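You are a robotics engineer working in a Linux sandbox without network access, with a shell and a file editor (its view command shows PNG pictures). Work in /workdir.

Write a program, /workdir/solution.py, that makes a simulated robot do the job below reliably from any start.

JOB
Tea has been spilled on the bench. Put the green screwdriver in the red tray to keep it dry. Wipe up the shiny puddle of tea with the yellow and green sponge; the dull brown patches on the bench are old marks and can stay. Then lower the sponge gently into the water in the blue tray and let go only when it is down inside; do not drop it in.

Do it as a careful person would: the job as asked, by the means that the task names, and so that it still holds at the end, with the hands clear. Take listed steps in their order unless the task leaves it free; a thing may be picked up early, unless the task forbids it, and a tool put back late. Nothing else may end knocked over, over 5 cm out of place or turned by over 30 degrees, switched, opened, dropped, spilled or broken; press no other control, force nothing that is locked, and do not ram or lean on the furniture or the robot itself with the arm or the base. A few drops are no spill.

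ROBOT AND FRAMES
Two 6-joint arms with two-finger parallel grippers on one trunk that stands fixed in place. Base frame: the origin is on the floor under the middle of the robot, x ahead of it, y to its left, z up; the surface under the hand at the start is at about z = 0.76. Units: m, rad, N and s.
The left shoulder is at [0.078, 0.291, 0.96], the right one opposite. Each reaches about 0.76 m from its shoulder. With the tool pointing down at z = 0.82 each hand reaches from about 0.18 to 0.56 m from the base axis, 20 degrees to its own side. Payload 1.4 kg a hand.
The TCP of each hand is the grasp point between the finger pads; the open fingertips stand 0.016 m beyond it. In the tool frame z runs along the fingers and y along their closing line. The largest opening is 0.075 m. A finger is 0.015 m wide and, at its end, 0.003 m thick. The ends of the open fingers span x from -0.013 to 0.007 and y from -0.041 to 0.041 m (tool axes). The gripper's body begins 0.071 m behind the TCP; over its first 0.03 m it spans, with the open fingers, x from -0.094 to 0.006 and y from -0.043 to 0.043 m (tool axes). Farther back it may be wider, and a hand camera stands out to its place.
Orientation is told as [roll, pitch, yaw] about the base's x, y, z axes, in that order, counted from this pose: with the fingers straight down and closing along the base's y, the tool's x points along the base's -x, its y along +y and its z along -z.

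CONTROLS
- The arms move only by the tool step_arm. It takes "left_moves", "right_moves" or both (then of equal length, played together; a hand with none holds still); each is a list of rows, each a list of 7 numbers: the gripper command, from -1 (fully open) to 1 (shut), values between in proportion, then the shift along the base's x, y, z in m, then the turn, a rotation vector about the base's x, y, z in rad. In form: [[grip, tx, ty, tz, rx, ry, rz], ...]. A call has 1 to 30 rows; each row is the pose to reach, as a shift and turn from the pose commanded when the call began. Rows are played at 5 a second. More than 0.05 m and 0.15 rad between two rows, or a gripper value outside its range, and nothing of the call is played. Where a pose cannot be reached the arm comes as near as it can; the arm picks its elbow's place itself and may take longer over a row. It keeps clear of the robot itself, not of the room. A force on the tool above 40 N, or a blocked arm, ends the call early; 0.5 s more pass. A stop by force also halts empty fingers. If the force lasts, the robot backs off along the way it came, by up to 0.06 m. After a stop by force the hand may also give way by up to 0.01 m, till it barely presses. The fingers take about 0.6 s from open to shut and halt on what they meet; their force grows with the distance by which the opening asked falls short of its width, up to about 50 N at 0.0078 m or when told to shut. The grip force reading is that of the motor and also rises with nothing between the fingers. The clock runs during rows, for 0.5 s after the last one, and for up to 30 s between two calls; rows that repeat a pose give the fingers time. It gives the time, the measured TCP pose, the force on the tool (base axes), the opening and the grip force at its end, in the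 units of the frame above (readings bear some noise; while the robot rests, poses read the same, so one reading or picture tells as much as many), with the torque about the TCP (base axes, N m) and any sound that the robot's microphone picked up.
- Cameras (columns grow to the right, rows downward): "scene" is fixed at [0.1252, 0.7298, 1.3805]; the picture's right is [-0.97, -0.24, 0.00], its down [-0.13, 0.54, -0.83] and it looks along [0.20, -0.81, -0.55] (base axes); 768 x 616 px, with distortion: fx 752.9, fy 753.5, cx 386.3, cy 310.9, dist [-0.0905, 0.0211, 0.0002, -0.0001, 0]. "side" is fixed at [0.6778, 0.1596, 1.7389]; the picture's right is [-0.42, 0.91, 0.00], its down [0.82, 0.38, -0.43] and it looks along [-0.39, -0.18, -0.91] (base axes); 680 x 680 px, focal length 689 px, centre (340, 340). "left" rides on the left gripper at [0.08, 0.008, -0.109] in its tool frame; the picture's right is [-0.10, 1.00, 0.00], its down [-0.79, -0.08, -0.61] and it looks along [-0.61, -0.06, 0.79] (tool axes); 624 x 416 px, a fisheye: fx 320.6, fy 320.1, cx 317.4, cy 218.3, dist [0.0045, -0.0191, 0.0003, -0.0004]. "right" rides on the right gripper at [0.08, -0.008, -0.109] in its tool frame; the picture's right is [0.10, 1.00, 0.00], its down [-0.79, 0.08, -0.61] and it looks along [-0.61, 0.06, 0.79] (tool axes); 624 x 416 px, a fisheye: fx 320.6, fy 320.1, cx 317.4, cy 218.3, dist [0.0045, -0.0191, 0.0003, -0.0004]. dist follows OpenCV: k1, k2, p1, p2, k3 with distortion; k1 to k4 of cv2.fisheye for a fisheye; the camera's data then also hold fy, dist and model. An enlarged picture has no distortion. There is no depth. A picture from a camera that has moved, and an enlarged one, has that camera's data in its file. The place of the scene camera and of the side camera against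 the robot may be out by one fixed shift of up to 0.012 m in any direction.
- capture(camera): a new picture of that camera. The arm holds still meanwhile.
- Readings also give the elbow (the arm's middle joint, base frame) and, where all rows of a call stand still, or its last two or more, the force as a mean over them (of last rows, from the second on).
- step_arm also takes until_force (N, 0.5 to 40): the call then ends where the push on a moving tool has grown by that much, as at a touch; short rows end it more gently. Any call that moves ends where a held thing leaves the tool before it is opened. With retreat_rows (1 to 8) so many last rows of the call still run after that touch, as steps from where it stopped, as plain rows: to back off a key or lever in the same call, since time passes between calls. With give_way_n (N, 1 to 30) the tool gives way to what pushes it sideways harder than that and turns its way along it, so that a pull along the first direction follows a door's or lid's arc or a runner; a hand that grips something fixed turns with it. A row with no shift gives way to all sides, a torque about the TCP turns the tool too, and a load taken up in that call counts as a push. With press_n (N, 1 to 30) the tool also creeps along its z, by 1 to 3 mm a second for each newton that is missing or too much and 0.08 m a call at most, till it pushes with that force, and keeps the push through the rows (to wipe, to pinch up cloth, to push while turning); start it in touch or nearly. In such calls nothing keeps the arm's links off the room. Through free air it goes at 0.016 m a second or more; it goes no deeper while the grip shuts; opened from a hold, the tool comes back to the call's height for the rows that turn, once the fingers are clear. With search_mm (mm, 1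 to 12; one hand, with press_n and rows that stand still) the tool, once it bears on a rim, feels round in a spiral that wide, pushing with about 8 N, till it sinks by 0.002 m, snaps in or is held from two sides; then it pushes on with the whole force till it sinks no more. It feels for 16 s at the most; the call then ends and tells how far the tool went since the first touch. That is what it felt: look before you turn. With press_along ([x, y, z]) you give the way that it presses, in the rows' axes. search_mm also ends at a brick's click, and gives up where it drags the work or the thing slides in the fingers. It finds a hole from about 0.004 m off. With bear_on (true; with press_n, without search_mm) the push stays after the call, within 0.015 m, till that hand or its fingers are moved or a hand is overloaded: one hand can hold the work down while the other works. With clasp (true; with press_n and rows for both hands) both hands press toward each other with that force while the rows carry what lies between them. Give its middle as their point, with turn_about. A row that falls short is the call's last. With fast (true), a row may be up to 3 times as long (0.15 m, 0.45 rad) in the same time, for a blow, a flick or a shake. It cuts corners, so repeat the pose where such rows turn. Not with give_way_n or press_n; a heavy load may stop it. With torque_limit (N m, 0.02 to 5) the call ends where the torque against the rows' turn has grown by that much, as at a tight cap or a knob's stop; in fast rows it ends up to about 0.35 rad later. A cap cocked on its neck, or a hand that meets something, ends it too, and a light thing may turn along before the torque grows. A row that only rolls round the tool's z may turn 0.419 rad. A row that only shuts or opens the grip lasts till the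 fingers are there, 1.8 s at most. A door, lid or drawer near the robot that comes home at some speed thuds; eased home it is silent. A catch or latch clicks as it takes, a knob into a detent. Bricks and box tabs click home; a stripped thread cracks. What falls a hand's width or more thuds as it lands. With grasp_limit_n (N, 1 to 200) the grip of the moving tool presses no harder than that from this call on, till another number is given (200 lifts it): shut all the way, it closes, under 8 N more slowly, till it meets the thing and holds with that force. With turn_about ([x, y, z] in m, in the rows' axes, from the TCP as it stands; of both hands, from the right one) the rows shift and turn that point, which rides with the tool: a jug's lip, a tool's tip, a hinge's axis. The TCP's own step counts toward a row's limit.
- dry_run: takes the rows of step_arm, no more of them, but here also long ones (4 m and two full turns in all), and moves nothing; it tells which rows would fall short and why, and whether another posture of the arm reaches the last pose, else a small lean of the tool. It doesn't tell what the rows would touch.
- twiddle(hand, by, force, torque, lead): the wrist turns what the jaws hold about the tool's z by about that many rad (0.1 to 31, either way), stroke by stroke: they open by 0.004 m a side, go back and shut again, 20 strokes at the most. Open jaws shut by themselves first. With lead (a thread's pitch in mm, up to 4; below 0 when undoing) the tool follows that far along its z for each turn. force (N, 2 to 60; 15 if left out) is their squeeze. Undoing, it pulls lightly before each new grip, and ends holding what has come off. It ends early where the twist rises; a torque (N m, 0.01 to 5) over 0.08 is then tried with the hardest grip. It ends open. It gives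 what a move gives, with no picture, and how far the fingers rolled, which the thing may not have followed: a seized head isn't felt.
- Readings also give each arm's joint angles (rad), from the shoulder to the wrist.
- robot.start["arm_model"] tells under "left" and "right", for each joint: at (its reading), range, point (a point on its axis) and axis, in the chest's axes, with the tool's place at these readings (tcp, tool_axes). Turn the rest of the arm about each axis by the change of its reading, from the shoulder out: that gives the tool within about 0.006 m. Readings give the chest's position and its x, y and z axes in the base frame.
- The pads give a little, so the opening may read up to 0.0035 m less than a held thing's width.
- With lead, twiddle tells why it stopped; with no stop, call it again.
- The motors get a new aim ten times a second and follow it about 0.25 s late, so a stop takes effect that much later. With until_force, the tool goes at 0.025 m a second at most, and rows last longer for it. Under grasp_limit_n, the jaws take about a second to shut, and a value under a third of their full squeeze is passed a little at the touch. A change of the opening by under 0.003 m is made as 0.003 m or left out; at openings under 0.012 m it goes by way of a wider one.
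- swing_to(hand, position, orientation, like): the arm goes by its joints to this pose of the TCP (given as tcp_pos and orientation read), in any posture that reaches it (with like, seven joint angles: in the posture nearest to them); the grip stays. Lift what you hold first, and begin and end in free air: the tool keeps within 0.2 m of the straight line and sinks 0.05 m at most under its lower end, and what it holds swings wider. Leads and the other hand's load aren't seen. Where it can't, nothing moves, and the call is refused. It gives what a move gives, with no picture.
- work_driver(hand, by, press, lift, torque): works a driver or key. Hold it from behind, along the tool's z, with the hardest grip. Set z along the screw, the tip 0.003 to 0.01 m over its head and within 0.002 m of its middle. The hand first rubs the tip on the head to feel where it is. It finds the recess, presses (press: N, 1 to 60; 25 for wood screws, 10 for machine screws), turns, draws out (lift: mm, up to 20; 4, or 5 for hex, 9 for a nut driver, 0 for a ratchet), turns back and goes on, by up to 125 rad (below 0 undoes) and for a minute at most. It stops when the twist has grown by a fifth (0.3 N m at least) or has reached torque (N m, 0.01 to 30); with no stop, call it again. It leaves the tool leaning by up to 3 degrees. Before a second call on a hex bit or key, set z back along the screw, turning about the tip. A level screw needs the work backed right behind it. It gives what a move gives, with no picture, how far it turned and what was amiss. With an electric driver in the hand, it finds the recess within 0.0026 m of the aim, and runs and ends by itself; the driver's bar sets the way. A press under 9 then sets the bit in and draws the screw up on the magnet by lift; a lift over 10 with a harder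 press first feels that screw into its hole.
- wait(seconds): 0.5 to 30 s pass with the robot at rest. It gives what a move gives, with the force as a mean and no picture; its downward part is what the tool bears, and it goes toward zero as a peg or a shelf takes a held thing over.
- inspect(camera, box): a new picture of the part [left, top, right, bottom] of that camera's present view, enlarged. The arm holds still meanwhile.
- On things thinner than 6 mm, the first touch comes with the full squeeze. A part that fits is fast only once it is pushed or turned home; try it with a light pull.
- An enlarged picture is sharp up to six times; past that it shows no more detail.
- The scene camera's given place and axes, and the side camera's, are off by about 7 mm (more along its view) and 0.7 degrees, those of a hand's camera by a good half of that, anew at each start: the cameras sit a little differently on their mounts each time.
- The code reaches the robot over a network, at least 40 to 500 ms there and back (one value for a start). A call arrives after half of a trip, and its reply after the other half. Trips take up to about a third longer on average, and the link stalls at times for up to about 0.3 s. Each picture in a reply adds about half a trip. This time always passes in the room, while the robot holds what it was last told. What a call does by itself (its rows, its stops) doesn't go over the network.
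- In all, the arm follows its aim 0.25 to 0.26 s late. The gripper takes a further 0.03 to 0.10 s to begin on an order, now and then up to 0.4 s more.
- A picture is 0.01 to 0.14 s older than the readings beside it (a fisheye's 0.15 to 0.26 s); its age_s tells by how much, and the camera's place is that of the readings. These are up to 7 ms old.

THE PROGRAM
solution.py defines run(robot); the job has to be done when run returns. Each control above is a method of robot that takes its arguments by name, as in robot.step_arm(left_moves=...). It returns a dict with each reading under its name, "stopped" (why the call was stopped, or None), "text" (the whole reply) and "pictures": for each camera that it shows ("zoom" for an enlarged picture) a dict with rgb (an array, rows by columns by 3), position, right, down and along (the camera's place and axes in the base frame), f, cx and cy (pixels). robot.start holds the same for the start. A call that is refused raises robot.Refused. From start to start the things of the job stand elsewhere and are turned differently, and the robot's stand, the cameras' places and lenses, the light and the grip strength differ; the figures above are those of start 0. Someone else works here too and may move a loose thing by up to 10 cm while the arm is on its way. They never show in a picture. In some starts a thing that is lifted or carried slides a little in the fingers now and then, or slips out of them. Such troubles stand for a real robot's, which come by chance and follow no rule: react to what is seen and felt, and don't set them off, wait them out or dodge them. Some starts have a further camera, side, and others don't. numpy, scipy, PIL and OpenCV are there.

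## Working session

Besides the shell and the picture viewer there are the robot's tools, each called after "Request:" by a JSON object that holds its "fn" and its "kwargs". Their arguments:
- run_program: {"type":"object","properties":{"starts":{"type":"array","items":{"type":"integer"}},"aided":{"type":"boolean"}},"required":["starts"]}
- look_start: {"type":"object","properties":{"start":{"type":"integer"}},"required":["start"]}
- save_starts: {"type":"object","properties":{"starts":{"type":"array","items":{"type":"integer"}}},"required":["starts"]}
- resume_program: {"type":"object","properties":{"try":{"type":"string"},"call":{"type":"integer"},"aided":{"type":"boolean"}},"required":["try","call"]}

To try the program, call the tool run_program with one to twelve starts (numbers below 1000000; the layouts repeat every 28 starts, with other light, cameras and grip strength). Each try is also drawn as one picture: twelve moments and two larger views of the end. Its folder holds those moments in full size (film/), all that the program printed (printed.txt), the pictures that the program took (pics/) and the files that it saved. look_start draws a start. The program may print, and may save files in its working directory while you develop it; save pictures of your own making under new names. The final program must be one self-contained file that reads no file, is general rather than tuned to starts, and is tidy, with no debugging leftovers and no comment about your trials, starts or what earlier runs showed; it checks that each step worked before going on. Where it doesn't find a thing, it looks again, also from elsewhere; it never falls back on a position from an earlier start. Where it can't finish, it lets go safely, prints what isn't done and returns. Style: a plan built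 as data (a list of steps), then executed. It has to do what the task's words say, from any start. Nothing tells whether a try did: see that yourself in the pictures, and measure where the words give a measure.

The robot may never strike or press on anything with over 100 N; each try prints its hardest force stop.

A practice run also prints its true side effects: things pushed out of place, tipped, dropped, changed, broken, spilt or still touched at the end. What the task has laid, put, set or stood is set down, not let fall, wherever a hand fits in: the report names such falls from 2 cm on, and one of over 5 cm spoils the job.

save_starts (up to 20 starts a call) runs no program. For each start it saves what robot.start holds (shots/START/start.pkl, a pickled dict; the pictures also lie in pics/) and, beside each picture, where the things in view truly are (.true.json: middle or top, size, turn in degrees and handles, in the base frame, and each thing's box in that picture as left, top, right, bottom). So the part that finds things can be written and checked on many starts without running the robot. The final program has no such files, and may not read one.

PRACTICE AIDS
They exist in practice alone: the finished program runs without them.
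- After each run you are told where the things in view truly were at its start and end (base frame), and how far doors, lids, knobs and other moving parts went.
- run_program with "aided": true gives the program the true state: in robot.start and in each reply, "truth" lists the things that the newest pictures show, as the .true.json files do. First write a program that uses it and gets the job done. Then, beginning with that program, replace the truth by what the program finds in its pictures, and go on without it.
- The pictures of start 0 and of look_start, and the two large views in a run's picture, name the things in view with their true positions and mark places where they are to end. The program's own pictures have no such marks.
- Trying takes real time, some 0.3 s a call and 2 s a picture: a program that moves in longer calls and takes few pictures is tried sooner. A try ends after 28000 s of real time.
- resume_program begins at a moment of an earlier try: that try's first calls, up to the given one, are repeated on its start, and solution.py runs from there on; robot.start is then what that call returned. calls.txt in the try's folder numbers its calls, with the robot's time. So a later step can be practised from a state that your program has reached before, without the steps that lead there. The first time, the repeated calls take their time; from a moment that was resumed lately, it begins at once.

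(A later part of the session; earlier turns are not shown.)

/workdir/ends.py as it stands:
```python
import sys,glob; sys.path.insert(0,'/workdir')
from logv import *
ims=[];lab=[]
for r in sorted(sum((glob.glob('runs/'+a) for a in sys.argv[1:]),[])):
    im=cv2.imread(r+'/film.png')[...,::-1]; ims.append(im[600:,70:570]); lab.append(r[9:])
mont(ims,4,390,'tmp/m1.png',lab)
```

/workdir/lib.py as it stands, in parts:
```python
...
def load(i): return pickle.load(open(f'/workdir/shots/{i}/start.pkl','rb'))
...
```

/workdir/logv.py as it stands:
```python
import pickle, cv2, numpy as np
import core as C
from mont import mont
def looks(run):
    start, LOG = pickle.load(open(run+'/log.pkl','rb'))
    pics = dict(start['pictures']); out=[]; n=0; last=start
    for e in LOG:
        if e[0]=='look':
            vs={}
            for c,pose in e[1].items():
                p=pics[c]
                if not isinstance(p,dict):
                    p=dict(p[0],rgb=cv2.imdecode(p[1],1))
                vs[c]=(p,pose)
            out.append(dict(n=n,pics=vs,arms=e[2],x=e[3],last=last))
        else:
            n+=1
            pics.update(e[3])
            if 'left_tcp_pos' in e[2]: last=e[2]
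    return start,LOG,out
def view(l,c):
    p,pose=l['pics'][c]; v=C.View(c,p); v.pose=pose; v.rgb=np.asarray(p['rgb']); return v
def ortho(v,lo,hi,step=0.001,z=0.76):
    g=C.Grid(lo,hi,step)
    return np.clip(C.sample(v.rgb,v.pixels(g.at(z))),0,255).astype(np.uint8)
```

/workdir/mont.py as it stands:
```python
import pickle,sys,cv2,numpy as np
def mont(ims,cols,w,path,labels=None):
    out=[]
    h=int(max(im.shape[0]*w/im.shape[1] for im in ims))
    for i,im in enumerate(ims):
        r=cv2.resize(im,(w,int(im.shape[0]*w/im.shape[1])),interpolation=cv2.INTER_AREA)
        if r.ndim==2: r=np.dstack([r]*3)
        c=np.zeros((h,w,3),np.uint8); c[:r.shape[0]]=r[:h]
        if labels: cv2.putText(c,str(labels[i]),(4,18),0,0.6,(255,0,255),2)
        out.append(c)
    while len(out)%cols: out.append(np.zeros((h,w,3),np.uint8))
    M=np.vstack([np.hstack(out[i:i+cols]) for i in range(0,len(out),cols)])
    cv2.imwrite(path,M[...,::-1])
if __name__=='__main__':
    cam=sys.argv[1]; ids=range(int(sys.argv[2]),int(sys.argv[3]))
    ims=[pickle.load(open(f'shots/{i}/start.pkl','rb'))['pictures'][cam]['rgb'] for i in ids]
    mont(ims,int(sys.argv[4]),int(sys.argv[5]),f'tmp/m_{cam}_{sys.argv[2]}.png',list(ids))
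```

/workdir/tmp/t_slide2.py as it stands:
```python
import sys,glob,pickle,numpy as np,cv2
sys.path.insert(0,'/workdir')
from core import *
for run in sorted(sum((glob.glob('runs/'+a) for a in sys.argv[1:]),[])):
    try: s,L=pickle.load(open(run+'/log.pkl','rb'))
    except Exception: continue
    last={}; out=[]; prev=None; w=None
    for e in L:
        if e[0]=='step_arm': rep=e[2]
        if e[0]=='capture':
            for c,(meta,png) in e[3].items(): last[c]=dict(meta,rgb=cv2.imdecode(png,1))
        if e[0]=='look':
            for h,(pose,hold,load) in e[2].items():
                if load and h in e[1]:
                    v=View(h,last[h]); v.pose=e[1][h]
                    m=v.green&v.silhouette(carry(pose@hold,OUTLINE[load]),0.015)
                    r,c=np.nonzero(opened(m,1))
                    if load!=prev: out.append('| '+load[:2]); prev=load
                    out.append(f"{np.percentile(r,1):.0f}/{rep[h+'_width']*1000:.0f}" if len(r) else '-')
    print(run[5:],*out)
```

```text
truly, at the end (base frame, m): terminal screwdriver middle [0.552, 0.037, 0.772], turned 139.0 degrees; tray reject top [0.572, 0.029, 0.763], turned -172.0 degrees; sponge middle [0.519, 0.286, 0.78]; TO TEST tray middle [0.524, 0.261, 0.78], turned -72.0 degrees; wire offcut middle [0.36, -0.306, 0.761], turned -90.0 degrees; wired led driver middle [0.319, -0.438, 0.77], turned 16.0 degrees; wire offcut middle [0.367, -0.262, 0.761], turned -90.0 degrees; wired led driver middle [0.355, -0.427, 0.77], turned 16.0 degrees; wired led driver middle [0.386, -0.406, 0.77], turned 16.0 degrees; wired led driver middle [0.284, -0.449, 0.77], turned 15.0 degrees; terminal release button middle [0.318, -0.463, 0.779], slid to -0.0 (shut 0.0, open 0.002); terminal release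 button middle [0.354, -0.452, 0.779], slid to -0.0 (shut 0.0, open 0.002); lead plug middle [0.401, -0.287, 0.764], turned to -0.1 degrees (shut 0.0, open 75.0); terminal release button middle [0.282, -0.473, 0.779], slid to -0.0 (shut 0.0, open 0.002); wire offcut middle [0.379, -0.241, 0.761], turned -90.0 degrees; lead cable middle [0.423, -0.335, 0.763], turned to -0.1 degrees (shut 0.0, open 75.0)
truly, parts that move: lead plug turns from 0 (shut) to 75 (open) degrees: 0 at the start, 0 to 0 on the way, 0 at the end; lead cable turns from 0 (shut) to 75 (open) degrees: -0 at the start, -0.1 to -0 on the way, -0.1 at the end; lead plug turns from 0 (shut) to 75 (open) degrees: -0.1 at the start, -0.1 to -0.1 on the way, -0.1 at the end; lead plug turns from 0 (shut) to 75 (open) degrees: -0.1 at the start, -0.1 to -0.1 on the way, -0.1 at the end; terminal release button slides from 0 (shut) to 2 (open) mm: -0 at the start, -0 to -0 on the way, -0 at the end; lead plug turns from 0 (shut) to 75 (open) degrees: -0 at the start, -0 to -0 on the way, -0 at the end; lead plug turns from 0 (shut) to 75 (open) degrees: -0.1 at the start, -0.1 to 0 on the way, -0.1 at the end; lead cable turns from 0 (shut) to 75 (open) degrees: -0 at the start, -0 to -0 on the way, -0 at the end
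tea left cm2 0.0 t [180.1]

start 50044: the program ran to its end; ended at 191 s after 138 calls; force stops 0; side effects: none; picture: runs/017_start50044/film.png
truly, at the start (base frame, m): terminal screwdriver middle [0.236, -0.152, 0.768], turned 81.0 degrees; tray reject top [0.54, -0.01, 0.763], turned 0.0 degrees; sponge middle [0.279, 0.245, 0.776]; TO TEST tray middle [0.471, 0.21, 0.78], turned -139.0 degrees; lead plug middle [0.328, -0.131, 0.764], turned to 0.0 degrees (shut 0.0, open 75.0); lead cable middle [0.341, -0.182, 0.763], turned to -0.0 degrees (shut 0.0, open 75.0); output lead middle [0.358, -0.217, 0.763], turned -141.0 degrees; rubber band middle [0.371, -0.229, 0.761], turned -90.0 degrees; crimping pliers middle [0.467, -0.17, 0.766], turned 12.0 degrees; wire offcut middle [0.34, -0.277, 0.761], turned -90.0 degrees; crimping pliers handle middle [0.471, -0.198, 0.766], turned to 0.0 degrees (shut 0.0, open 32.0); wire offcut middle [0.352, -0.276, 0.761], turned -90.0 degrees; wire offcut middle [0.329, -0.291, 0.761], turned -90.0 degrees; REJECT tray middle [0.54, -0.01, 0.78], turned 0.0 degrees; lead plug middle [0.365, -0.301, 0.764], turned to -0.1 degrees (shut 0.0, open 75.0); wire offcut middle [0.317, -0.312, 0.761], turned -90.0 degrees
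truly, at the end (base frame, m): terminal screwdriver middle [0.511, 0.0, 0.772], turned 135.0 degrees; tray reject top [0.539, -0.012, 0.763], turned 0.0 degrees; sponge middle [0.473, 0.209, 0.78]; TO TEST tray middle [0.471, 0.21, 0.78], turned -139.0 degrees; wire offcut middle [0.317, -0.312, 0.761], turned -90.0 degrees; wire offcut middle [0.31, -0.356, 0.761], turned -90.0 degrees; lead plug middle [0.351, -0.337, 0.764], turned to -0.1 degrees (shut 0.0, open 75.0); wire offcut middle [0.329, -0.291, 0.761], turned -90.0 degrees; wire offcut middle [0.34, -0.277, 0.761], turned -90.0 degrees; lead plug middle [0.365, -0.301, 0.764], turned to -0.1 degrees (shut 0.0, open 75.0); wire offcut middle [0.352, -0.276, 0.761], turned -90.0 degrees; lead cable middle [0.378, -0.352, 0.763], turned to -0.1 degrees (shut 0.0, open 75.0); lead cable middle [0.373, -0.385, 0.763], turned to -0.1 degrees (shut 0.0, open 75.0); output lead middle [0.399, -0.347, 0.762], turned -10.0 degrees; output lead middle [0.391, -0.389, 0.762], turned -153.0 degrees; lead plug middle [0.375, -0.42, 0.764], turned to -0.0 degrees (shut 0.0, open 75.0)
truly, parts that move: lead plug turns from 0 (shut) to 75 (open) degrees: 0 at the start, 0 to 0 on the way, 0 at the end; lead cable turns from 0 (shut) to 75 (open) degrees: -0 at the start, -0 to -0 on the way, -0 at the end; crimping pliers handle turns from 0 (shut) to 32 (open) degrees: 0 at the start, 0 to 0 on the way, 0 at the end; lead plug turns from 0 (shut) to 75 (open) degrees: -0.1 at the start, -0.1 to -0.1 on the way, -0.1 at the end; lead plug turns from 0 (shut) to 75 (open) degrees: -0.1 at the start, -0.1 to -0.1 on the way, -0.1 at the end; lead cable turns from 0 (shut) to 75 (open) degrees: -0.1 at the start, -0.1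 to -0.1 on the way, -0.1 at the end; lead cable turns from 0 (shut) to 75 (open) degrees: -0.1 at the start, -0.1 to -0.1 on the way, -0.1 at the end; lead plug turns from 0 (shut) to 75 (open) degrees: -0 at the start, -0 to -0 on the way, -0 at the end
tea left cm2 0.0 t [190.1]

start 99991: the program ran to its end; ended at 153 s after 121 calls; force stops 0; side effects: none; picture: runs/017_start99991/film.png
truly, at the start (base frame, m): terminal screwdriver middle [0.318, -0.197, 0.768], turned -116.0 degrees; tray reject top [0.59, -0.01, 0.763], turned 0.0 degrees; sponge middle [0.404, 0.222, 0.776]; TO TEST tray middle [0.622, 0.203, 0.78], turned 130.0 degrees; lead plug middle [0.378, -0.131, 0.764], turned to 0.0 degrees (shut 0.0, open 75.0); lead cable middle [0.391, -0.182, 0.763], turned to -0.0 degrees (shut 0.0, open 75.0); output lead middle [0.408, -0.217, 0.763], turned -141.0 degrees; rubber band middle [0.421, -0.229, 0.761], turned -90.0 degrees; wire offcut middle [0.39, -0.277, 0.761], turned -90.0 degrees; wire offcut middle [0.402, -0.276, 0.761], turned -90.0 degrees; wire offcut middle [0.379, -0.291, 0.761], turned -90.0 degrees; crimping pliers middle [0.517, -0.17, 0.766], turned 12.0 degrees; wire offcut middle [0.367, -0.312, 0.761], turned -90.0 degrees; lead plug middle [0.415, -0.301, 0.764], turned to -0.1 degrees (shut 0.0, open 75.0); crimping pliers handle middle [0.521, -0.198, 0.766], turned to 0.0 degrees (shut 0.0, open 32.0); lead plug middle [0.401, -0.337, 0.764], turned to -0.1 degrees (shut 0.0, open 75.0)
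truly, at the end (base frame, m): terminal screwdriver middle [0.584, 0.008, 0.772], turned 150.0 degrees; tray reject top [0.586, -0.014, 0.763], turned 0.0 degrees; sponge middle [0.613, 0.22, 0.78]; TO TEST tray middle [0.622, 0.203, 0.78], turned 130.0 degrees; wire offcut middle [0.367, -0.312, 0.761], turned -90.0 degrees; wire offcut middle [0.36, -0.356, 0.761], turned -90.0 degrees; wire offcut middle [0.379, -0.291, 0.761], turned -90.0 degrees; wire offcut middle [0.39, -0.277, 0.761], turned -90.0 degrees; lead plug middle [0.401, -0.337, 0.764], turned to -0.1 degrees (shut 0.0, open 75.0); wire offcut middle [0.402, -0.276, 0.761], turned -90.0 degrees; lead plug middle [0.415, -0.301, 0.764], turned to -0.1 degrees (shut 0.0, open 75.0); lead cable middle [0.428, -0.352, 0.763], turned to -0.1 degrees (shut 0.0, open 75.0); lead cable middle [0.423, -0.385, 0.763], turned to -0.1 degrees (shut 0.0, open 75.0); output lead middle [0.408, -0.217, 0.763], turned -141.0 degrees; wired led driver middle [0.386, -0.456, 0.77], turned 16.0 degrees; rubber band middle [0.421, -0.229, 0.761], turned -90.0 degrees
truly, parts that move: lead plug turns from 0 (shut) to 75 (open) degrees: 0 at the start, 0 to 0 on the way, 0 at the end; lead cable turns from 0 (shut) to 75 (open) degrees: -0 at the start, -0 to -0 on the way, -0 at the end; lead plug turns from 0 (shut) to 75 (open) degrees: -0.1 at the start, -0.1 to -0.1 on the way, -0.1 at the end; crimping pliers handle turns from 0 (shut) to 32 (open) degrees: 0 at the start, 0 to 0 on the way, 0 at the end; lead plug turns from 0 (shut) to 75 (open) degrees: -0.1 at the start, -0.1 to -0.1 on the way, -0.1 at the end; lead cable turns from 0 (shut) to 75 (open) degrees: -0.1 at the start, -0.1 to -0.1 on the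 way, -0.1 at the end; lead cable turns from 0 (shut) to 75 (open) degrees: -0.1 at the start, -0.1 to -0.1 on the way, -0.1 at the end; lead cable turns from 0 (shut) to 75 (open) degrees: -0 at the start, -0 to -0 on the way, -0 at the end
tea left cm2 0.0 t [152.2]

start 123456: the program ran to its end; ended at 267 s after 144 calls; force stops 0; side effects: none; picture: runs/017_start123456/film.png
truly, at the start (base frame, m): terminal screwdriver middle [0.349, -0.191, 0.768], turned -31.0 degrees; tray reject top [0.64, -0.01, 0.763], turned 0.0 degrees; sponge middle [0.459, 0.18, 0.776]; TO TEST tray middle [0.649, 0.206, 0.78], turned 160.0 degrees; lead plug middle [0.428, -0.131, 0.764], turned to 0.0 degrees (shut 0.0, open 75.0); lead cable middle [0.441, -0.182, 0.763], turned to -0.0 degrees (shut 0.0, open 75.0); output lead middle [0.458, -0.217, 0.763], turned -141.0 degrees; rubber band middle [0.471, -0.229, 0.761], turned -90.0 degrees; wire offcut middle [0.44, -0.277, 0.761], turned -90.0 degrees; wire offcut middle [0.429, -0.291, 0.761], turned -90.0 degrees; wire offcut middle [0.452, -0.276, 0.761], turned -90.0 degrees; wire offcut middle [0.417, -0.312, 0.761], turned -90.0 degrees; lead plug middle [0.465, -0.301, 0.764], turned to -0.1 degrees (shut 0.0, open 75.0); crimping pliers middle [0.567, -0.17, 0.766], turned 12.0 degrees; wire offcut middle [0.41, -0.356, 0.761], turned -90.0 degrees; lead plug middle [0.451, -0.337, 0.764], turned to -0.1 degrees (shut 0.0, open 75.0)
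truly, at the end (base frame, m): terminal screwdriver middle [0.657, 0.016, 0.772], turned 16.0 degrees; tray reject top [0.632, -0.017, 0.763], turned 0.0 degrees; sponge middle [0.638, 0.219, 0.78]; TO TEST tray middle [0.649, 0.206, 0.78], turned 160.0 degrees; wire offcut middle [0.41, -0.356, 0.761], turned -90.0 degrees; wire offcut middle [0.417, -0.312, 0.761], turned -90.0 degrees; wire offcut middle [0.429, -0.291, 0.761], turned -90.0 degrees; lead plug middle [0.451, -0.337, 0.764], turned to -0.1 degrees (shut 0.0, open 75.0); wire offcut middle [0.44, -0.277, 0.761], turned -90.0 degrees; wired led driver middle [0.334, -0.499, 0.77], turned 15.0 degrees; wired led driver middle [0.369, -0.488, 0.77], turned 16.0 degrees; wire offcut middle [0.452, -0.276, 0.761], turned -90.0 degrees; lead plug middle [0.465, -0.301, 0.764], turned to -0.1 degrees (shut 0.0, open 75.0); wired led driver middle [0.405, -0.477, 0.77], turned 16.0 degrees; terminal release button middle [0.368, -0.513, 0.779], slid to -0.0 (shut 0.0, open 0.002); terminal release button middle [0.332, -0.523, 0.779], slid to -0.0 (shut 0.0, open 0.002)
truly, parts that move: lead plug turns from 0 (shut) to 75 (open) degrees: 0 at the start, 0 to 0 on the way, 0 at the end; lead cable turns from 0 (shut) to 75 (open) degrees: -0 at the start, -0.1 to -0 on the way, -0 at the end; lead plug turns from 0 (shut) to 75 (open) degrees: -0.1 at the start, -0.1 to -0.1 on the way, -0.1 at the end; lead plug turns from 0 (shut) to 75 (open) degrees: -0.1 at the start, -0.1 to -0.1 on the way, -0.1 at the end; terminal release button slides from 0 (shut) to 2 (open) mm: -0 at the start, -0 to -0 on the way, -0 at the end; lead cable turns from 0 (shut) to 75 (open) degrees: -0 at the start, -0 to -0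 on the way, -0 at the end; lead cable turns from 0 (shut) to 75 (open) degrees: -0.1 at the start, -0.1 to -0.1 on the way, -0.1 at the end; crimping pliers handle turns from 0 (shut) to 32 (open) degrees: 0 at the start, 0 to 0 on the way, 0 at the end
Setback: the screwdriver has moved / tea left cm2 0.0 t [263.5]

start 250007: the program ran to its end; ended at 177 s after 131 calls; force stops 0; side effects: none; picture: runs/017_start250007/film.png
truly, at the start (base frame, m): terminal screwdriver middle [0.349, -0.083, 0.768], turned 59.0 degrees; tray reject top [0.679, 0.043, 0.763], turned 177.0 degrees; sponge middle [0.39, 0.303, 0.776]; TO TEST tray middle [0.658, 0.238, 0.78], turned 10.0 degrees; wired led driver middle [0.334, -0.449, 0.77], turned 15.0 degrees; wired led driver middle [0.369, -0.438, 0.77], turned 16.0 degrees; output lead middle [0.343, -0.49, 0.774], turned 15.0 degrees; output lead middle [0.379, -0.479, 0.774], turned 16.0 degrees; wired led driver middle [0.405, -0.427, 0.77], turned 16.0 degrees; lead cable middle [0.365, -0.521, 0.773], turned to 1.1 degrees (shut 0.0, open 75.0); terminal release button middle [0.435, -0.431, 0.779], slid to -0.0 (shut 0.0, open 0.002); output lead middle [0.412, -0.47, 0.773], turned 16.0 degrees; lead cable middle [0.405, -0.506, 0.775], turned to 1.8 degrees (shut 0.0, open 75.0); wired led driver middle [0.436, -0.406, 0.77], turned 16.0 degrees; output lead middle [0.441, -0.45, 0.774], turned 16.0 degrees; lead cable middle [0.43, -0.505, 0.771], turned to 1.1 degrees (shut 0.0, open 75.0)
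truly, at the end (base frame, m): terminal screwdriver middle [0.681, 0.026, 0.772], turned -149.0 degrees; tray reject top [0.686, 0.041, 0.763], turned 177.0 degrees; sponge middle [0.641, 0.232, 0.78]; TO TEST tray middle [0.658, 0.238, 0.78], turned 10.0 degrees; wired led driver middle [0.334, -0.449, 0.77], turned 15.0 degrees; wired led driver middle [0.369, -0.438, 0.77], turned 16.0 degrees; terminal release button middle [0.332, -0.473, 0.779], slid to -0.0 (shut 0.0, open 0.002); wire offcut middle [0.41, -0.306, 0.761], turned -90.0 degrees; terminal release button middle [0.368, -0.463, 0.779], slid to -0.0 (shut 0.0, open 0.002); wired led driver middle [0.405, -0.427, 0.77], turned 16.0 degrees; terminal release button middle [0.404, -0.452, 0.779], slid to -0.0 (shut 0.0, open 0.002); wire offcut middle [0.417, -0.262, 0.761], turned -90.0 degrees; wired led driver middle [0.436, -0.406, 0.77], turned 16.0 degrees; terminal release button middle [0.435, -0.431, 0.779], slid to -0.0 (shut 0.0, open 0.002); output lead middle [0.343, -0.49, 0.774], turned 15.0 degrees; output lead middle [0.379, -0.479, 0.774], turned 16.0 degrees
truly, parts that move: lead cable turns from 0 (shut) to 75 (open) degrees: 1.1 at the start, 1.1 to 1.1 on the way, 1.1 at the end; terminal release button slides from 0 (shut) to 2 (open) mm: -0 at the start, -0 to -0 on the way, -0 at the end; lead cable turns from 0 (shut) to 75 (open) degrees: 1.8 at the start, 1.8 to 1.8 on the way, 1.8 at the end; lead cable turns from 0 (shut) to 75 (open) degrees: 1.1 at the start, 1.1 to 1.1 on the way, 1.1 at the end; lead plug turns from 0 (shut) to 75 (open) degrees: -0.1 at the start, -0.1 to 0 on the way, 0 at the end; lead plug turns from 0 (shut) to 75 (open) degrees: 0 at the start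, 0 to 0 on the way, 0 at the end; lead cable turns from 0 (shut) to 75 (open) degrees: -0 at the start, -0 to -0 on the way, -0 at the end; lead plug turns from 0 (shut) to 75 (open) degrees: -0.1 at the start, -0.1 to -0.1 on the way, -0.1 at the end
tea left cm2 0.0 t [175.7]

start 400013: the program ran to its end; ended at 182 s after 128 calls; force stops 0; side effects: none; picture: runs/017_start400013/film.png
truly, at the start (base frame, m): terminal screwdriver middle [0.257, -0.089, 0.768], turned -122.0 degrees; tray reject top [0.54, 0.04, 0.763], turned 0.0 degrees; sponge middle [0.32, 0.165, 0.776]; TO TEST tray middle [0.549, 0.259, 0.78], turned 98.0 degrees; lead plug middle [0.328, -0.081, 0.764], turned to 0.0 degrees (shut 0.0, open 75.0); lead cable middle [0.341, -0.132, 0.763], turned to -0.0 degrees (shut 0.0, open 75.0); output lead middle [0.358, -0.167, 0.763], turned -141.0 degrees; rubber band middle [0.371, -0.179, 0.761], turned -90.0 degrees; wire offcut middle [0.34, -0.227, 0.761], turned -90.0 degrees; crimping pliers middle [0.467, -0.12, 0.766], turned 12.0 degrees; wire offcut middle [0.352, -0.226, 0.761], turned -90.0 degrees; wire offcut middle [0.329, -0.241, 0.761], turned -90.0 degrees; crimping pliers handle middle [0.471, -0.148, 0.766], turned to 0.0 degrees (shut 0.0, open 32.0); wire offcut middle [0.317, -0.262, 0.761], turned -90.0 degrees; lead plug middle [0.365, -0.251, 0.764], turned to -0.1 degrees (shut 0.0, open 75.0); lead plug middle [0.351, -0.287, 0.764], turned to -0.1 degrees (shut 0.0, open 75.0)
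truly, at the end (base frame, m): terminal screwdriver middle [0.56, 0.04, 0.772], turned 0.0 degrees; tray reject top [0.539, 0.045, 0.763], turned 0.0 degrees; sponge middle [0.553, 0.279, 0.78]; TO TEST tray middle [0.549, 0.259, 0.78], turned 98.0 degrees; wire offcut middle [0.31, -0.306, 0.761], turned -90.0 degrees; wired led driver middle [0.336, -0.406, 0.77], turned 16.0 degrees; terminal release button middle [0.335, -0.431, 0.779], slid to -0.0 (shut 0.0, open 0.002); lead plug middle [0.351, -0.287, 0.764], turned to -0.1 degrees (shut 0.0, open 75.0); wired led driver middle [0.305, -0.427, 0.77], turned 16.0 degrees; wire offcut middle [0.317, -0.262, 0.761], turned -90.0 degrees; lead cable middle [0.373, -0.335, 0.763], turned to -0.1 degrees (shut 0.0, open 75.0); lead plug middle [0.375, -0.37, 0.764], turned to -0.0 degrees (shut 0.0, open 75.0); terminal release button middle [0.304, -0.452, 0.779], slid to -0.0 (shut 0.0, open 0.002); lead cable middle [0.378, -0.302, 0.763], turned to -0.1 degrees (shut 0.0, open 75.0); wired led driver middle [0.269, -0.438, 0.77], turned 16.0 degrees; output lead middle [0.391, -0.339, 0.762], turned -153.0 degrees
truly, parts that move: lead plug turns from 0 (shut) to 75 (open) degrees: 0 at the start, 0 to 0 on the way, 0 at the end; lead cable turns from 0 (shut) to 75 (open) degrees: -0 at the start, -0.1 to -0 on the way, -0 at the end; crimping pliers handle turns from 0 (shut) to 32 (open) degrees: 0 at the start, 0 to 0 on the way, 0 at the end; lead plug turns from 0 (shut) to 75 (open) degrees: -0.1 at the start, -0.1 to -0.1 on the way, -0.1 at the end; lead plug turns from 0 (shut) to 75 (open) degrees: -0.1 at the start, -0.1 to -0.1 on the way, -0.1 at the end; terminal release button slides from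 0 (shut) to 2 (open) mm: -0 at the start, -0 to -0 on the way, -0 at the end; lead cable turns from 0 (shut) to 75 (open) degrees: -0.1 at the start, -0.1 to -0.1 on the way, -0.1 at the end; lead plug turns from 0 (shut) to 75 (open) degrees: -0 at the start, -0 to -0 on the way, -0 at the end
tea left cm2 0.0 t [180.7]

start 500002: the program ran to its end; ended at 159 s after 118 calls; force stops 0; side effects: none; picture: runs/017_start500002/film.png
truly, at the start (base frame, m): terminal screwdriver middle [0.321, -0.294, 0.768], turned -94.0 degrees; tray reject top [0.59, -0.01, 0.763], turned 0.0 degrees; sponge middle [0.355, 0.11, 0.776]; TO TEST tray middle [0.593, 0.171, 0.78], turned -2.0 degrees; lead plug middle [0.378, -0.131, 0.764], turned to 0.0 degrees (shut 0.0, open 75.0); lead cable middle [0.391, -0.182, 0.763], turned to -0.0 degrees (shut 0.0, open 75.0); output lead middle [0.408, -0.217, 0.763], turned -141.0 degrees; rubber band middle [0.421, -0.229, 0.761], turned -90.0 degrees; wire offcut middle [0.39, -0.277, 0.761], turned -90.0 degrees; wire offcut middle [0.402, -0.276, 0.761], turned -90.0 degrees; wire offcut middle [0.379, -0.291, 0.761], turned -90.0 degrees; wire offcut middle [0.367, -0.312, 0.761], turned -90.0 degrees; lead plug middle [0.415, -0.301, 0.764], turned to -0.1 degrees (shut 0.0, open 75.0); crimping pliers middle [0.517, -0.17, 0.766], turned 12.0 degrees; lead plug middle [0.401, -0.337, 0.764], turned to -0.1 degrees (shut 0.0, open 75.0); wire offcut middle [0.36, -0.356, 0.761], turned -90.0 degrees
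truly, at the end (base frame, m): terminal screwdriver middle [0.587, -0.003, 0.772], turned 151.0 degrees; tray reject top [0.59, -0.01, 0.763], turned 0.0 degrees; sponge middle [0.586, 0.171, 0.78]; TO TEST tray middle [0.593, 0.171, 0.78], turned -2.0 degrees; wire offcut middle [0.367, -0.312, 0.761], turned -90.0 degrees; wire offcut middle [0.36, -0.356, 0.761], turned -90.0 degrees; wire offcut middle [0.379, -0.291, 0.761], turned -90.0 degrees; wire offcut middle [0.39, -0.277, 0.761], turned -90.0 degrees; lead plug middle [0.401, -0.337, 0.764], turned to -0.1 degrees (shut 0.0, open 75.0); wire offcut middle [0.402, -0.276, 0.761], turned -90.0 degrees; lead plug middle [0.415, -0.301, 0.764], turned to -0.1 degrees (shut 0.0, open 75.0); lead cable middle [0.428, -0.352, 0.763], turned to -0.1 degrees (shut 0.0, open 75.0); lead cable middle [0.423, -0.385, 0.763], turned to -0.1 degrees (shut 0.0, open 75.0); output lead middle [0.408, -0.217, 0.763], turned -141.0 degrees; rubber band middle [0.421, -0.229, 0.761], turned -90.0 degrees; output lead middle [0.449, -0.347, 0.762], turned -10.0 degrees
truly, parts that move: lead plug turns from 0 (shut) to 75 (open) degrees: 0 at the start, 0 to 0 on the way, 0 at the end; lead cable turns from 0 (shut) to 75 (open) degrees: -0 at the start, -0 to -0 on the way, -0 at the end; lead plug turns from 0 (shut) to 75 (open) degrees: -0.1 at the start, -0.1 to -0.1 on the way, -0.1 at the end; lead plug turns from 0 (shut) to 75 (open) degrees: -0.1 at the start, -0.1 to -0.1 on the way, -0.1 at the end; lead cable turns from 0 (shut) to 75 (open) degrees: -0.1 at the start, -0.1 to -0.1 on the way, -0.1 at the end; lead cable turns from 0 (shut) to 75 (open) degrees: -0.1 at the start, -0.1 to -0.1 on the way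, -0.1 at the end; lead cable turns from 0 (shut) to 75 (open) degrees: -0 at the start, -0 to -0 on the way, -0 at the end; crimping pliers handle turns from 0 (shut) to 32 (open) degrees: 0 at the start, 0 to 0 on the way, 0 at the end
tea left cm2 0.0 t [158.1]

start 654321: the program ran to its end; ended at 219 s after 126 calls; force stops 0; side effects: none; picture: runs/017_start654321/film.png
truly, at the start (base frame, m): terminal screwdriver middle [0.246, -0.169, 0.768], turned -112.0 degrees; tray reject top [0.54, -0.01, 0.763], turned 0.0 degrees; sponge middle [0.279, 0.169, 0.776]; TO TEST tray middle [0.482, 0.211, 0.78], turned -76.0 degrees; lead plug middle [0.328, -0.131, 0.764], turned to 0.0 degrees (shut 0.0, open 75.0); lead cable middle [0.341, -0.182, 0.763], turned to -0.0 degrees (shut 0.0, open 75.0); output lead middle [0.358, -0.217, 0.763], turned -141.0 degrees; rubber band middle [0.371, -0.229, 0.761], turned -90.0 degrees; crimping pliers middle [0.467, -0.17, 0.766], turned 12.0 degrees; wire offcut middle [0.34, -0.277, 0.761], turned -90.0 degrees; wire offcut middle [0.352, -0.276, 0.761], turned -90.0 degrees; wire offcut middle [0.329, -0.291, 0.761], turned -90.0 degrees; crimping pliers handle middle [0.471, -0.198, 0.766], turned to 0.0 degrees (shut 0.0, open 32.0); REJECT tray middle [0.54, -0.01, 0.78], turned 0.0 degrees; wire offcut middle [0.317, -0.312, 0.761], turned -90.0 degrees; lead plug middle [0.365, -0.301, 0.764], turned to -0.1 degrees (shut 0.0, open 75.0)
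truly, at the end (base frame, m): terminal screwdriver middle [0.558, -0.011, 0.772], turned -2.0 degrees; tray reject top [0.54, -0.005, 0.763], turned 0.0 degrees; sponge middle [0.48, 0.231, 0.78]; TO TEST tray middle [0.482, 0.211, 0.78], turned -76.0 degrees; wire offcut middle [0.31, -0.356, 0.761], turned -90.0 degrees; wire offcut middle [0.317, -0.312, 0.761], turned -90.0 degrees; lead plug middle [0.351, -0.337, 0.764], turned to -0.1 degrees (shut 0.0, open 75.0); wire offcut middle [0.329, -0.291, 0.761], turned -90.0 degrees; lead plug middle [0.365, -0.301, 0.764], turned to -0.1 degrees (shut 0.0, open 75.0); wire offcut middle [0.34, -0.277, 0.761], turned -90.0 degrees; lead cable middle [0.378, -0.352, 0.763], turned to -0.1 degrees (shut 0.0, open 75.0); wire offcut middle [0.352, -0.276, 0.761], turned -90.0 degrees; lead cable middle [0.373, -0.385, 0.763], turned to -0.1 degrees (shut 0.0, open 75.0); output lead middle [0.399, -0.347, 0.762], turned -10.0 degrees; output lead middle [0.391, -0.389, 0.762], turned -153.0 degrees; lead plug middle [0.375, -0.42, 0.764], turned to -0.0 degrees (shut 0.0, open 75.0)
truly, parts that move: lead plug turns from 0 (shut) to 75 (open) degrees: 0 at the start, 0 to 0 on the way, 0 at the end; lead cable turns from 0 (shut) to 75 (open) degrees: -0 at the start, -0.1 to -0 on the way, -0 at the end; crimping pliers handle turns from 0 (shut) to 32 (open) degrees: 0 at the start, 0 to 0 on the way, 0 at the end; lead plug turns from 0 (shut) to 75 (open) degrees: -0.1 at the start, -0.1 to -0.1 on the way, -0.1 at the end; lead plug turns from 0 (shut) to 75 (open) degrees: -0.1 at the start, -0.1 to -0.1 on the way, -0.1 at the end; lead cable turns from 0 (shut) to 75 (open) degrees: -0.1 at the start, -0.1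 to -0.1 on the way, -0.1 at the end; lead cable turns from 0 (shut) to 75 (open) degrees: -0.1 at the start, -0.1 to -0.1 on the way, -0.1 at the end; lead plug turns from 0 (shut) to 75 (open) degrees: -0 at the start, -0 to -0 on the way, -0 at the end
tea left cm2 0.0 t [216.1]

start 777777: the program ran to its end; ended at 195 s after 118 calls; force stops 0; side effects: none; picture: runs/017_start777777/film.png
truly, at the start (base frame, m): terminal screwdriver middle [0.247, -0.228, 0.768], turned 43.0 degrees; tray reject top [0.54, 0.04, 0.763], turned 0.0 degrees; sponge middle [0.323, 0.248, 0.776]; TO TEST tray middle [0.576, 0.265, 0.78], turned 107.0 degrees; lead plug middle [0.328, -0.081, 0.764], turned to 0.0 degrees (shut 0.0, open 75.0); lead cable middle [0.341, -0.132, 0.763], turned to -0.0 degrees (shut 0.0, open 75.0); output lead middle [0.358, -0.167, 0.763], turned -141.0 degrees; rubber band middle [0.371, -0.179, 0.761], turned -90.0 degrees; crimping pliers middle [0.467, -0.12, 0.766], turned 12.0 degrees; wire offcut middle [0.34, -0.227, 0.761], turned -90.0 degrees; wire offcut middle [0.352, -0.226, 0.761], turned -90.0 degrees; wire offcut middle [0.329, -0.241, 0.761], turned -90.0 degrees; crimping pliers handle middle [0.471, -0.148, 0.766], turned to 0.0 degrees (shut 0.0, open 32.0); wire offcut middle [0.317, -0.262, 0.761], turned -90.0 degrees; lead plug middle [0.365, -0.251, 0.764], turned to -0.1 degrees (shut 0.0, open 75.0); REJECT tray middle [0.54, 0.04, 0.78], turned 0.0 degrees
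truly, at the end (base frame, m): terminal screwdriver middle [0.535, 0.048, 0.772], turned 136.0 degrees; tray reject top [0.537, 0.036, 0.763], turned -1.0 degrees; sponge middle [0.577, 0.286, 0.78]; TO TEST tray middle [0.576, 0.265, 0.78], turned 107.0 degrees; wire offcut middle [0.31, -0.306, 0.761], turned -90.0 degrees; wired led driver middle [0.336, -0.406, 0.77], turned 16.0 degrees; terminal release button middle [0.335, -0.431, 0.779], slid to -0.0 (shut 0.0, open 0.002); lead plug middle [0.351, -0.287, 0.764], turned to -0.1 degrees (shut 0.0, open 75.0); wired led driver middle [0.305, -0.427, 0.77], turned 16.0 degrees; wire offcut middle [0.317, -0.262, 0.761], turned -90.0 degrees; lead cable middle [0.373, -0.335, 0.763], turned to -0.1 degrees (shut 0.0, open 75.0); terminal release button middle [0.304, -0.452, 0.779], slid to -0.0 (shut 0.0, open 0.002); lead plug middle [0.375, -0.37, 0.764], turned to -0.0 degrees (shut 0.0, open 75.0); wired led driver middle [0.269, -0.438, 0.77], turned 16.0 degrees; lead cable middle [0.378, -0.302, 0.763], turned to -0.1 degrees (shut 0.0, open 75.0); output lead middle [0.391, -0.339, 0.762], turned -153.0 degrees
truly, parts that move: lead plug turns from 0 (shut) to 75 (open) degrees: 0 at the start, 0 to 0 on the way, 0 at the end; lead cable turns from 0 (shut) to 75 (open) degrees: -0 at the start, -0.1 to -0 on the way, -0 at the end; crimping pliers handle turns from 0 (shut) to 32 (open) degrees: 0 at the start, 0 to 0 on the way, 0 at the end; lead plug turns from 0 (shut) to 75 (open) degrees: -0.1 at the start, -0.1 to -0.1 on the way, -0.1 at the end; lead plug turns from 0 (shut) to 75 (open) degrees: -0.1 at the start, -0.1 to -0.1 on the way, -0.1 at the end; terminal release button slides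 from 0 (shut) to 2 (open) mm: -0 at the start, -0 to -0 on the way, -0 at the end; lead cable turns from 0 (shut) to 75 (open) degrees: -0.1 at the start, -0.1 to -0.1 on the way, -0.1 at the end; lead plug turns from 0 (shut) to 75 (open) degrees: -0 at the start, -0 to -0 on the way, -0 at the end
tea left cm2 0.0 t [193.2]
```

```bash
cd /workdir; python3 events.py '017_*' 2>&1 | cut -c1-200; python3 tmp/t_slide2.py '017_*'; python3 ends.py '017_*'
```

```text
017_start1000 plug gap 53 | t[1,-3,-6,] t[10,3,8,] t[6,-8,-3,] lag[-4,-11,] t[3,-9,-3,] lag[-5,-12,] t[9,-3,-3,]
017_start10021 plug gap 44 | t[1,0,-5,] t[9,5,4,] t[3,-3,-3,] lag[3,-12,] t[4,-3,-4,] lag[4,-11,] t[5,2,-5,]
017_start123456 plug gap 53 #13 terminal [24. 65.  0.] | t[-4,3,0,] t[10,4,1,] t[3,-4,-9,] lag[-8,-12,] t[3,-7,-9,] lag[-9,-11,] t[9,4,-5,]
017_start2003 plug gap 47 | t[0,-1,2,] t[5,6,2,] t[4,-5,-3,] lag[-3,-10,] t[4,-4,-4,] lag[-4,-11,] t[7,1,-3,]
017_start250007 plug gap 9000 | t[3,0,-8,] t[15,1,9,] t[8,-5,-0,] lag[-6,-10,] t[6,-6,-0,] lag[-8,-11,] t[9,3,-3,]
017_start400013 plug gap 45 | t[2,-0,-3,] t[11,-3,4,] t[3,-3,-3,] lag[-4,-11,] t[3,-5,-2,] lag[-4,-10,] t[5,-0,-2,]
017_start500002 plug gap 57 | t[1,-1,-4,] t[1,2,-8,] t[4,-4,-1,] lag[-7,-11,] t[3,-6,-2,] lag[-7,-11,] t[6,-1,-2,]
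017_start50044 plug gap 44 | t[1,-1,-0,] t[4,2,3,] t[2,-3,-3,] lag[4,-12,] t[1,-5,-4,] lag[5,-12,] t[3,-3,-3,]
017_start5017 plug gap 37 | t[-0,2,-2,] t[10,-4,4,] t[4,-6,-2,] lag[10,4,] t[4,-4,-2,] lag[9,3,] t[6,-2,-3,]
017_start654321 plug gap 35 | t[-1,5,-2,] t[10,-5,3,] t[0,-4,-2,] lag[4,-12,] t[-1,-6,-3,] lag[3,-10,] t[5,1,-1,]
017_start777777 plug gap 58 | t[2,2,2,] t[10,7,3,] t[5,-2,-2,] lag[-4,-62,] t[1,-7,-1,] lag[-3,-12,] t[6,1,-3,]
017_start99991 plug gap 56 #40 tray rej [-11.  -6.   0.] | t[1,-3,-6,] t[10,5,7,] t[7,-3,-2,] lag[-5,-10,] t[4,-7,-3,] lag[-6,-11,] t[6,-1,-3,]
017_start1000 | sc 168/17 171/17 177/17 193/17 | sp 157/50 156/50 158/50 158/50 158/50 186/50
017_start10021 | sc 154/17 158/17 162/17 170/17 | sp 110/53 109/53 110/53 111/53 110/53 115/53
017_start123456 | sc 174/17 176/17 180/17 230/17 | sp 169/51 169/51 170/51 170/51 170/51 184/51
017_start2003 | sc 129/17 129/17 129/17 131/17 | sp 165/54 165/54 162/46 162/46 162/46 176/46
017_start250007 | sc 171/17 174/17 175/17 178/17 | sp 159/47 159/47 159/47 159/47 159/47 180/47
017_start400013 | sc 147/17 148/17 156/17 168/17 | sp 131/52 131/52 131/52 132/52 132/52 137/52
017_start500002 | sc 156/17 160/17 160/17 172/17 | sp 157/52 157/52 157/52 157/52 157/52 167/53
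017_start50044 | sc 123/17 124/17 124/17 126/17 | sp 101/53 102/53 102/53 101/53 101/53 104/53
017_start5017 | sc 155/17 157/17 165/17 176/17 | sp 146/53 146/53 147/53 146/53 146/53 156/53
017_start654321 | sc 156/17 158/17 165/17 174/17 | sp 95/54 95/54 97/54 96/54 96/54 96/54
017_start777777 | sc 120/17 122/17 123/17 125/17 | sp 136/50 136/50 136/50 136/50 136/50 146/50
017_start99991 | sc 170/17 172/17 174/17 190/17 | sp 166/51 166/51 166/51 167/51 167/51 182/51
```

View /workdir/tmp/m1.png

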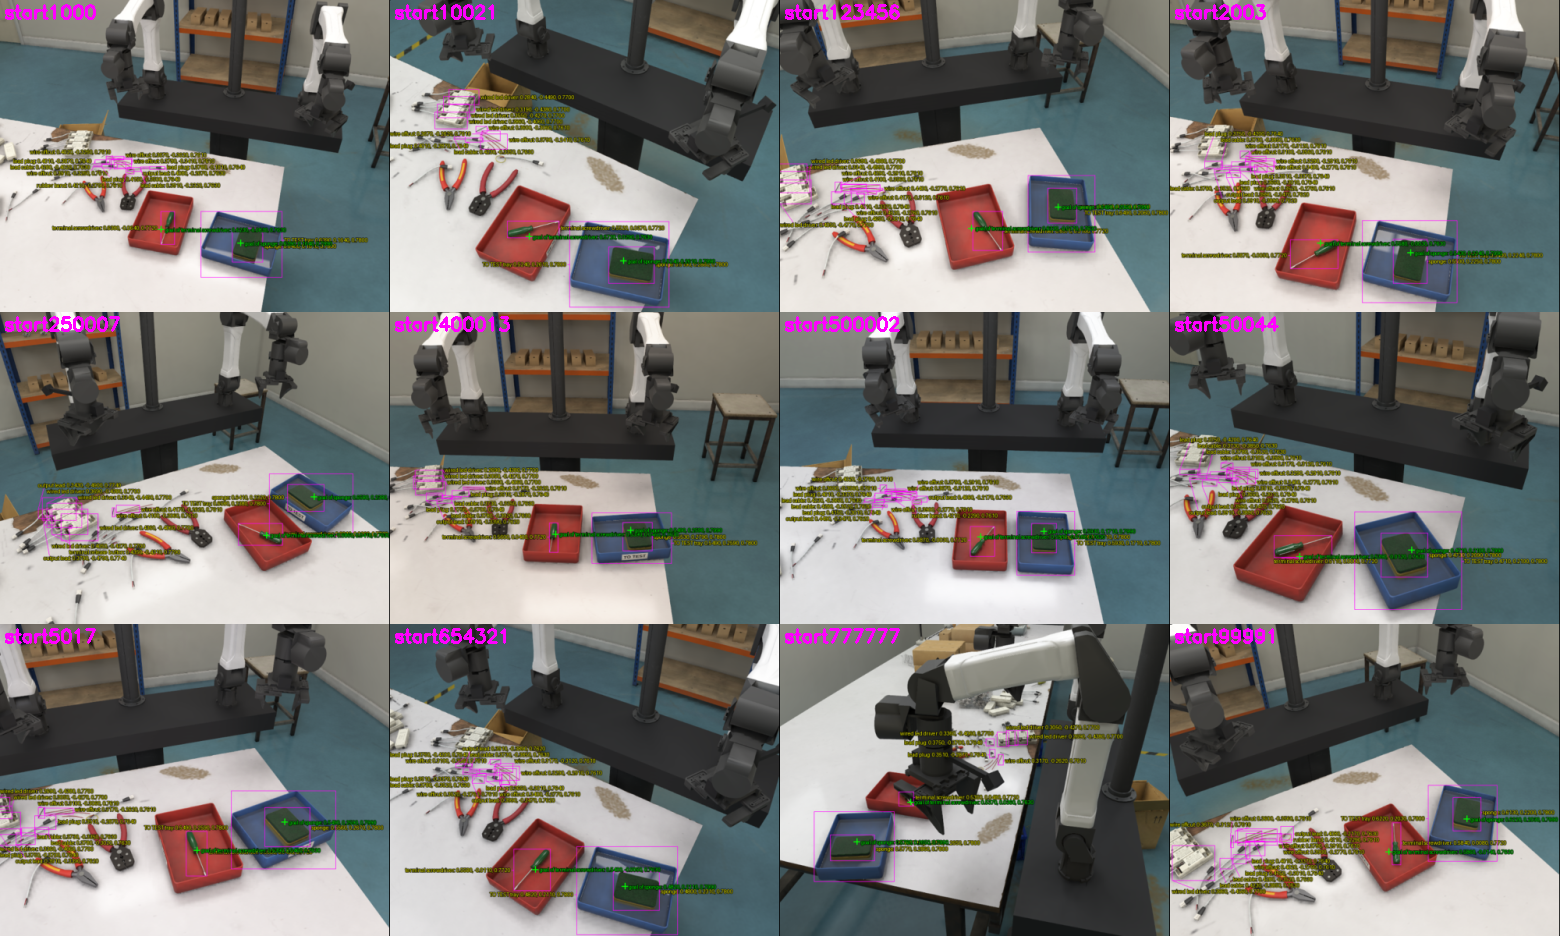

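```bash
cd /workdir; grep -B6 -A8 "lag \[ -4. -62" runs/017_start777777/dev.txt | cut -c1-420; echo; grep -A14 "^touch" runs/017_start99991/dev.txt | sed -n 2,26p | cut -c1-250
python3 - <<'EOF'
import pickle,cv2,numpy as np
from mont import mont
s,L=pickle.load(open('runs/017_start777777/log.pkl','rb')); pics=[]
for e in L:
    if e[0]=='capture':
        for c,(meta,png) in e[3].items(): pics.append((c,cv2.imdecode(png,1)))
f=dict(pics[:4][::-1]); l=dict(pics)
mont([f['side'],f['right'],l['side'],l['right']],4,390,'tmp/m1.png',['side before','right before','side end','right end'])
EOF
```

```text
  look #74 red:sSl e5,2,0 | blu:sSl e6,3,0 | scr:sS e7,-0,1 | lE [-1.   5.7  3.2] [ 1. 13. -4.] | held est [0.331 0.119 0.863] tilt [-0.  3.] true [0.326, 0.119, 0.861] 0.879 
   #75 t115.6 l x6  p[0.3159, 0.0997, 0.8486] F[-0.3, 0.6, 1.2] w0.0502 g4.8  
   #76 t120.9 l x22 {'press_n': 2, 'press_along': [0, 0, -1]} p[0.3168, 0.0984, 0.7957] F[-0.1, 0.7, 4.3] w0.0503 g5.4  
   #77 t122.7 l x5 {'press_n': 2, 'press_along': [0, 0, -1]} p[0.3172, 0.0979, 0.7941] F[-1.2, 0.2, 4.8] w0.0503 g5.7  
touch [ 5. -2. -2.]
   #78 t125.4 l x16 {'press_n': 2, 'press_along': [0, 0, -1]} p[0.3164, 0.042, 0.7936] F[-0.9, 4.0, 4.9] w0.0503 g4.9  {'left hand out of reach, approached as far as the arm can': "row 9 (row 9: the arm would meet the robot's body; short by 0.003 m and 0.0 rad)"}
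lag [ -4. -62.]
   #79 t126.4 l x18 {'press_n': 2, 'press_along': [0, 0, -1]} p[0.3164, 0.0419, 0.7936] F[-0.8, 5.7, 4.6] w0.0503 g5.2  {'left hand out of reach, approached as far as the arm can': "row 1 (row 1: the arm would meet the robot's body; short by 0.004 m and 0.0 rad)"}
   #80 t128.9 l x8  p[0.3095, 0.0371, 0.8689] F[0.4, -0.2, -2.5] w0.0502 g4.6  
   #81 t130.7 l x5  p[0.3212, 0.0953, 0.8857] F[2.0, -2.8, -0.7] w0.0502 g4.6  
   #82 t136.0 l x22 {'press_n': 2, 'press_along': [0, 0, -1]} p[0.322, 0.0942, 0.8258] F[0.4, -0.8, 1.2] w0.0502 g4.2  
   #83 t139.9 l x15 {'press_n': 2, 'press_along': [0, 0, -1]} p[0.3228, 0.094, 0.7959] F[-1.3, 0.4, 4.9] w0.0503 g5.4  
   #84 t141.7 l x5 {'press_n': 2, 'press_along': [0, 0, -1]} p[0.3229, 0.0934, 0.7947] F[-0.6, 0.3, 4.3] w0.0503 g4.8  
touch [ 1. -7. -1.]
   #85 t145.6 l x15 {'press_n': 2, 'press_along': [0, 0, -1]} p[0.3256, -0.0081, 0.7949] F[-2.2, 5.8, 4.2] w0.0503 g5.0  

   #21 t26.1 r x8 {'grasp_limit_n': 35} p[0.333, -0.1822, 0.7761] F[-0.9, -1.0, 4.3] w0.0169 g30.4  
   #22 t28.3 r x8  p[0.3252, -0.1842, 0.8515] F[2.4, -1.2, -3.1] w0.0169 g30.4  
  look #25 red:sS e-1,2,0 | blu:sS e-2,4,-0 | spo:sS e-3,3,0 | rE [ 2.  -0.  -0.3] [-2.  4. -4.] | held est [ 0.314 -0.198  0.844] tilt [ 1. -1.] true [0.316, -0.201, 0.842] [0.833, 0.852] 2
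   #26 t33.5 r x17  p[0.5924, -0.0068, 0.8743] F[-7.0, -5.8, -0.8] w0.0169 g30.0  
  look #29 red:sSr e-2,3,0 | blu:sSr e-2,4,0 | spo:sS e-4,3,0 | rE [0.8 0.9 0.2] [-4. -5. -4.] | held est [ 0.572 -0.001  0.867] tilt [ -0. -22.] true [0.582, -0.003, 0.862] [0.851, 0.872] 22
   #30 t36.5 r x6  p[0.5924, 0.0019, 0.8334] F[2.6, 1.2, 2.5] w0.0169 g30.5  
  look #33 red:sSr e-2,3,0 | blu:sSr e-3,4,0 | spo:sS e-4,3,0 | rE [0.8 1.3 0.2] [-2. -6. -4.] | held est [0.573 0.008 0.826] tilt [  0. -24.] true [0.583, 0.005, 0.82] [0.809, 0.831] 24
   #34 t42.6 r x22 {'press_n': 2, 'press_along': [0, 0, -1]} p[0.5968, 0.0052, 0.7879] F[-0.6, 0.0, 3.0] w0.0169 g30.4  
   #35 t44.6 r x7 {'press_n': 2, 'press_along': [0, 0, -1]} p[0.6002, 0.0072, 0.7878] F[-3.0, -1.5, 4.3] w0.0169 g30.4  
touch [10.  5.  7.]
  look #38 red:sSr e-2,3,0 | blu:sS e-2,4,0 | spo:sS e-4,3,0 | rE [0.9 0.9 0.1] [-2. -6. -4.] | held est [0.581 0.013 0.78 ] tilt [ -1. -26.] true [0.591, 0.01, 0.776] [0.763, 0.788] 26
   #39 t47.4 r x4  p[0.6041, 0.01, 0.7908] F[0.5, -0.5, 4.0] w0.0299 g0.1  
   #40 t50.3 r x12  p[0.5624, -0.0023, 0.8571] F[-0.3, -0.6, -1.9] w0.0301 g0.0  
  look #43 red:sSr e-2,3,1 | blu:sSr e-2,4,-0 | spo:sS e-4,3,0 | scr:sSr e4,-1,-1 | rE [0.8 1.3 0.2] [-3. -6. -4.]
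   #44 t55.7 r x14  p[0.2973, -0.3177, 0.9855] F[3.1, 0.9, 1.2] w0.0751 g0.0  
  look #48 red:sSlr e-2,2,1 | blu:sSl e-2,4,-0 | spo:sSl e-4,3,-0 | scr:sSr e1,0,-0 | lE [ 1.3 -0.   0.8] [-8.  4.  4.] | rE [ 2.8  0.1 -0.7] [-1. -3.  2.]
Done: put the screwdriver in the red tray
  look #52 red:sSlr e-2,2,1 | blu:sSl e-2,4,-0 | spo:sSl e-4,2,0 | scr:sSr e-1,1,0 | lE [1.3 0.  0.8] [-8.  4.  4.] | rE [ 2.8  0.1 -0.7] [-2. -3.  2.]
Done: look the bench over again
   #57 t65.1 l x8  p[0.354, 0.2693, 0.8594] F[-0.1, -1.2, 1.3] w0.0751 g0.0  
  look #60 red:sS e-2,2,1 | blu:sS e-2,3,0 | spo:sSl e-4,2,-0 | scr:sS e-1,1,0 | lE [-0.5 -1.7  1.6] [-10.   5.   0.]
   #61 t68.3 l x5  p[0.377, 0.2451, 0.8127] F[-3.6, -0.2, 2.2] w0.0751 g0.1  
  look #64 red:sS e-2,2,1 | blu:sS e-2,3,-0 | spo:sSl e-4,2,-0 | scr:sS e-2,1,-0 | lE [-0.6 -1.8  1.5] [-8.  5.  2.]
off [2.7 0.3 0. ]
--
```

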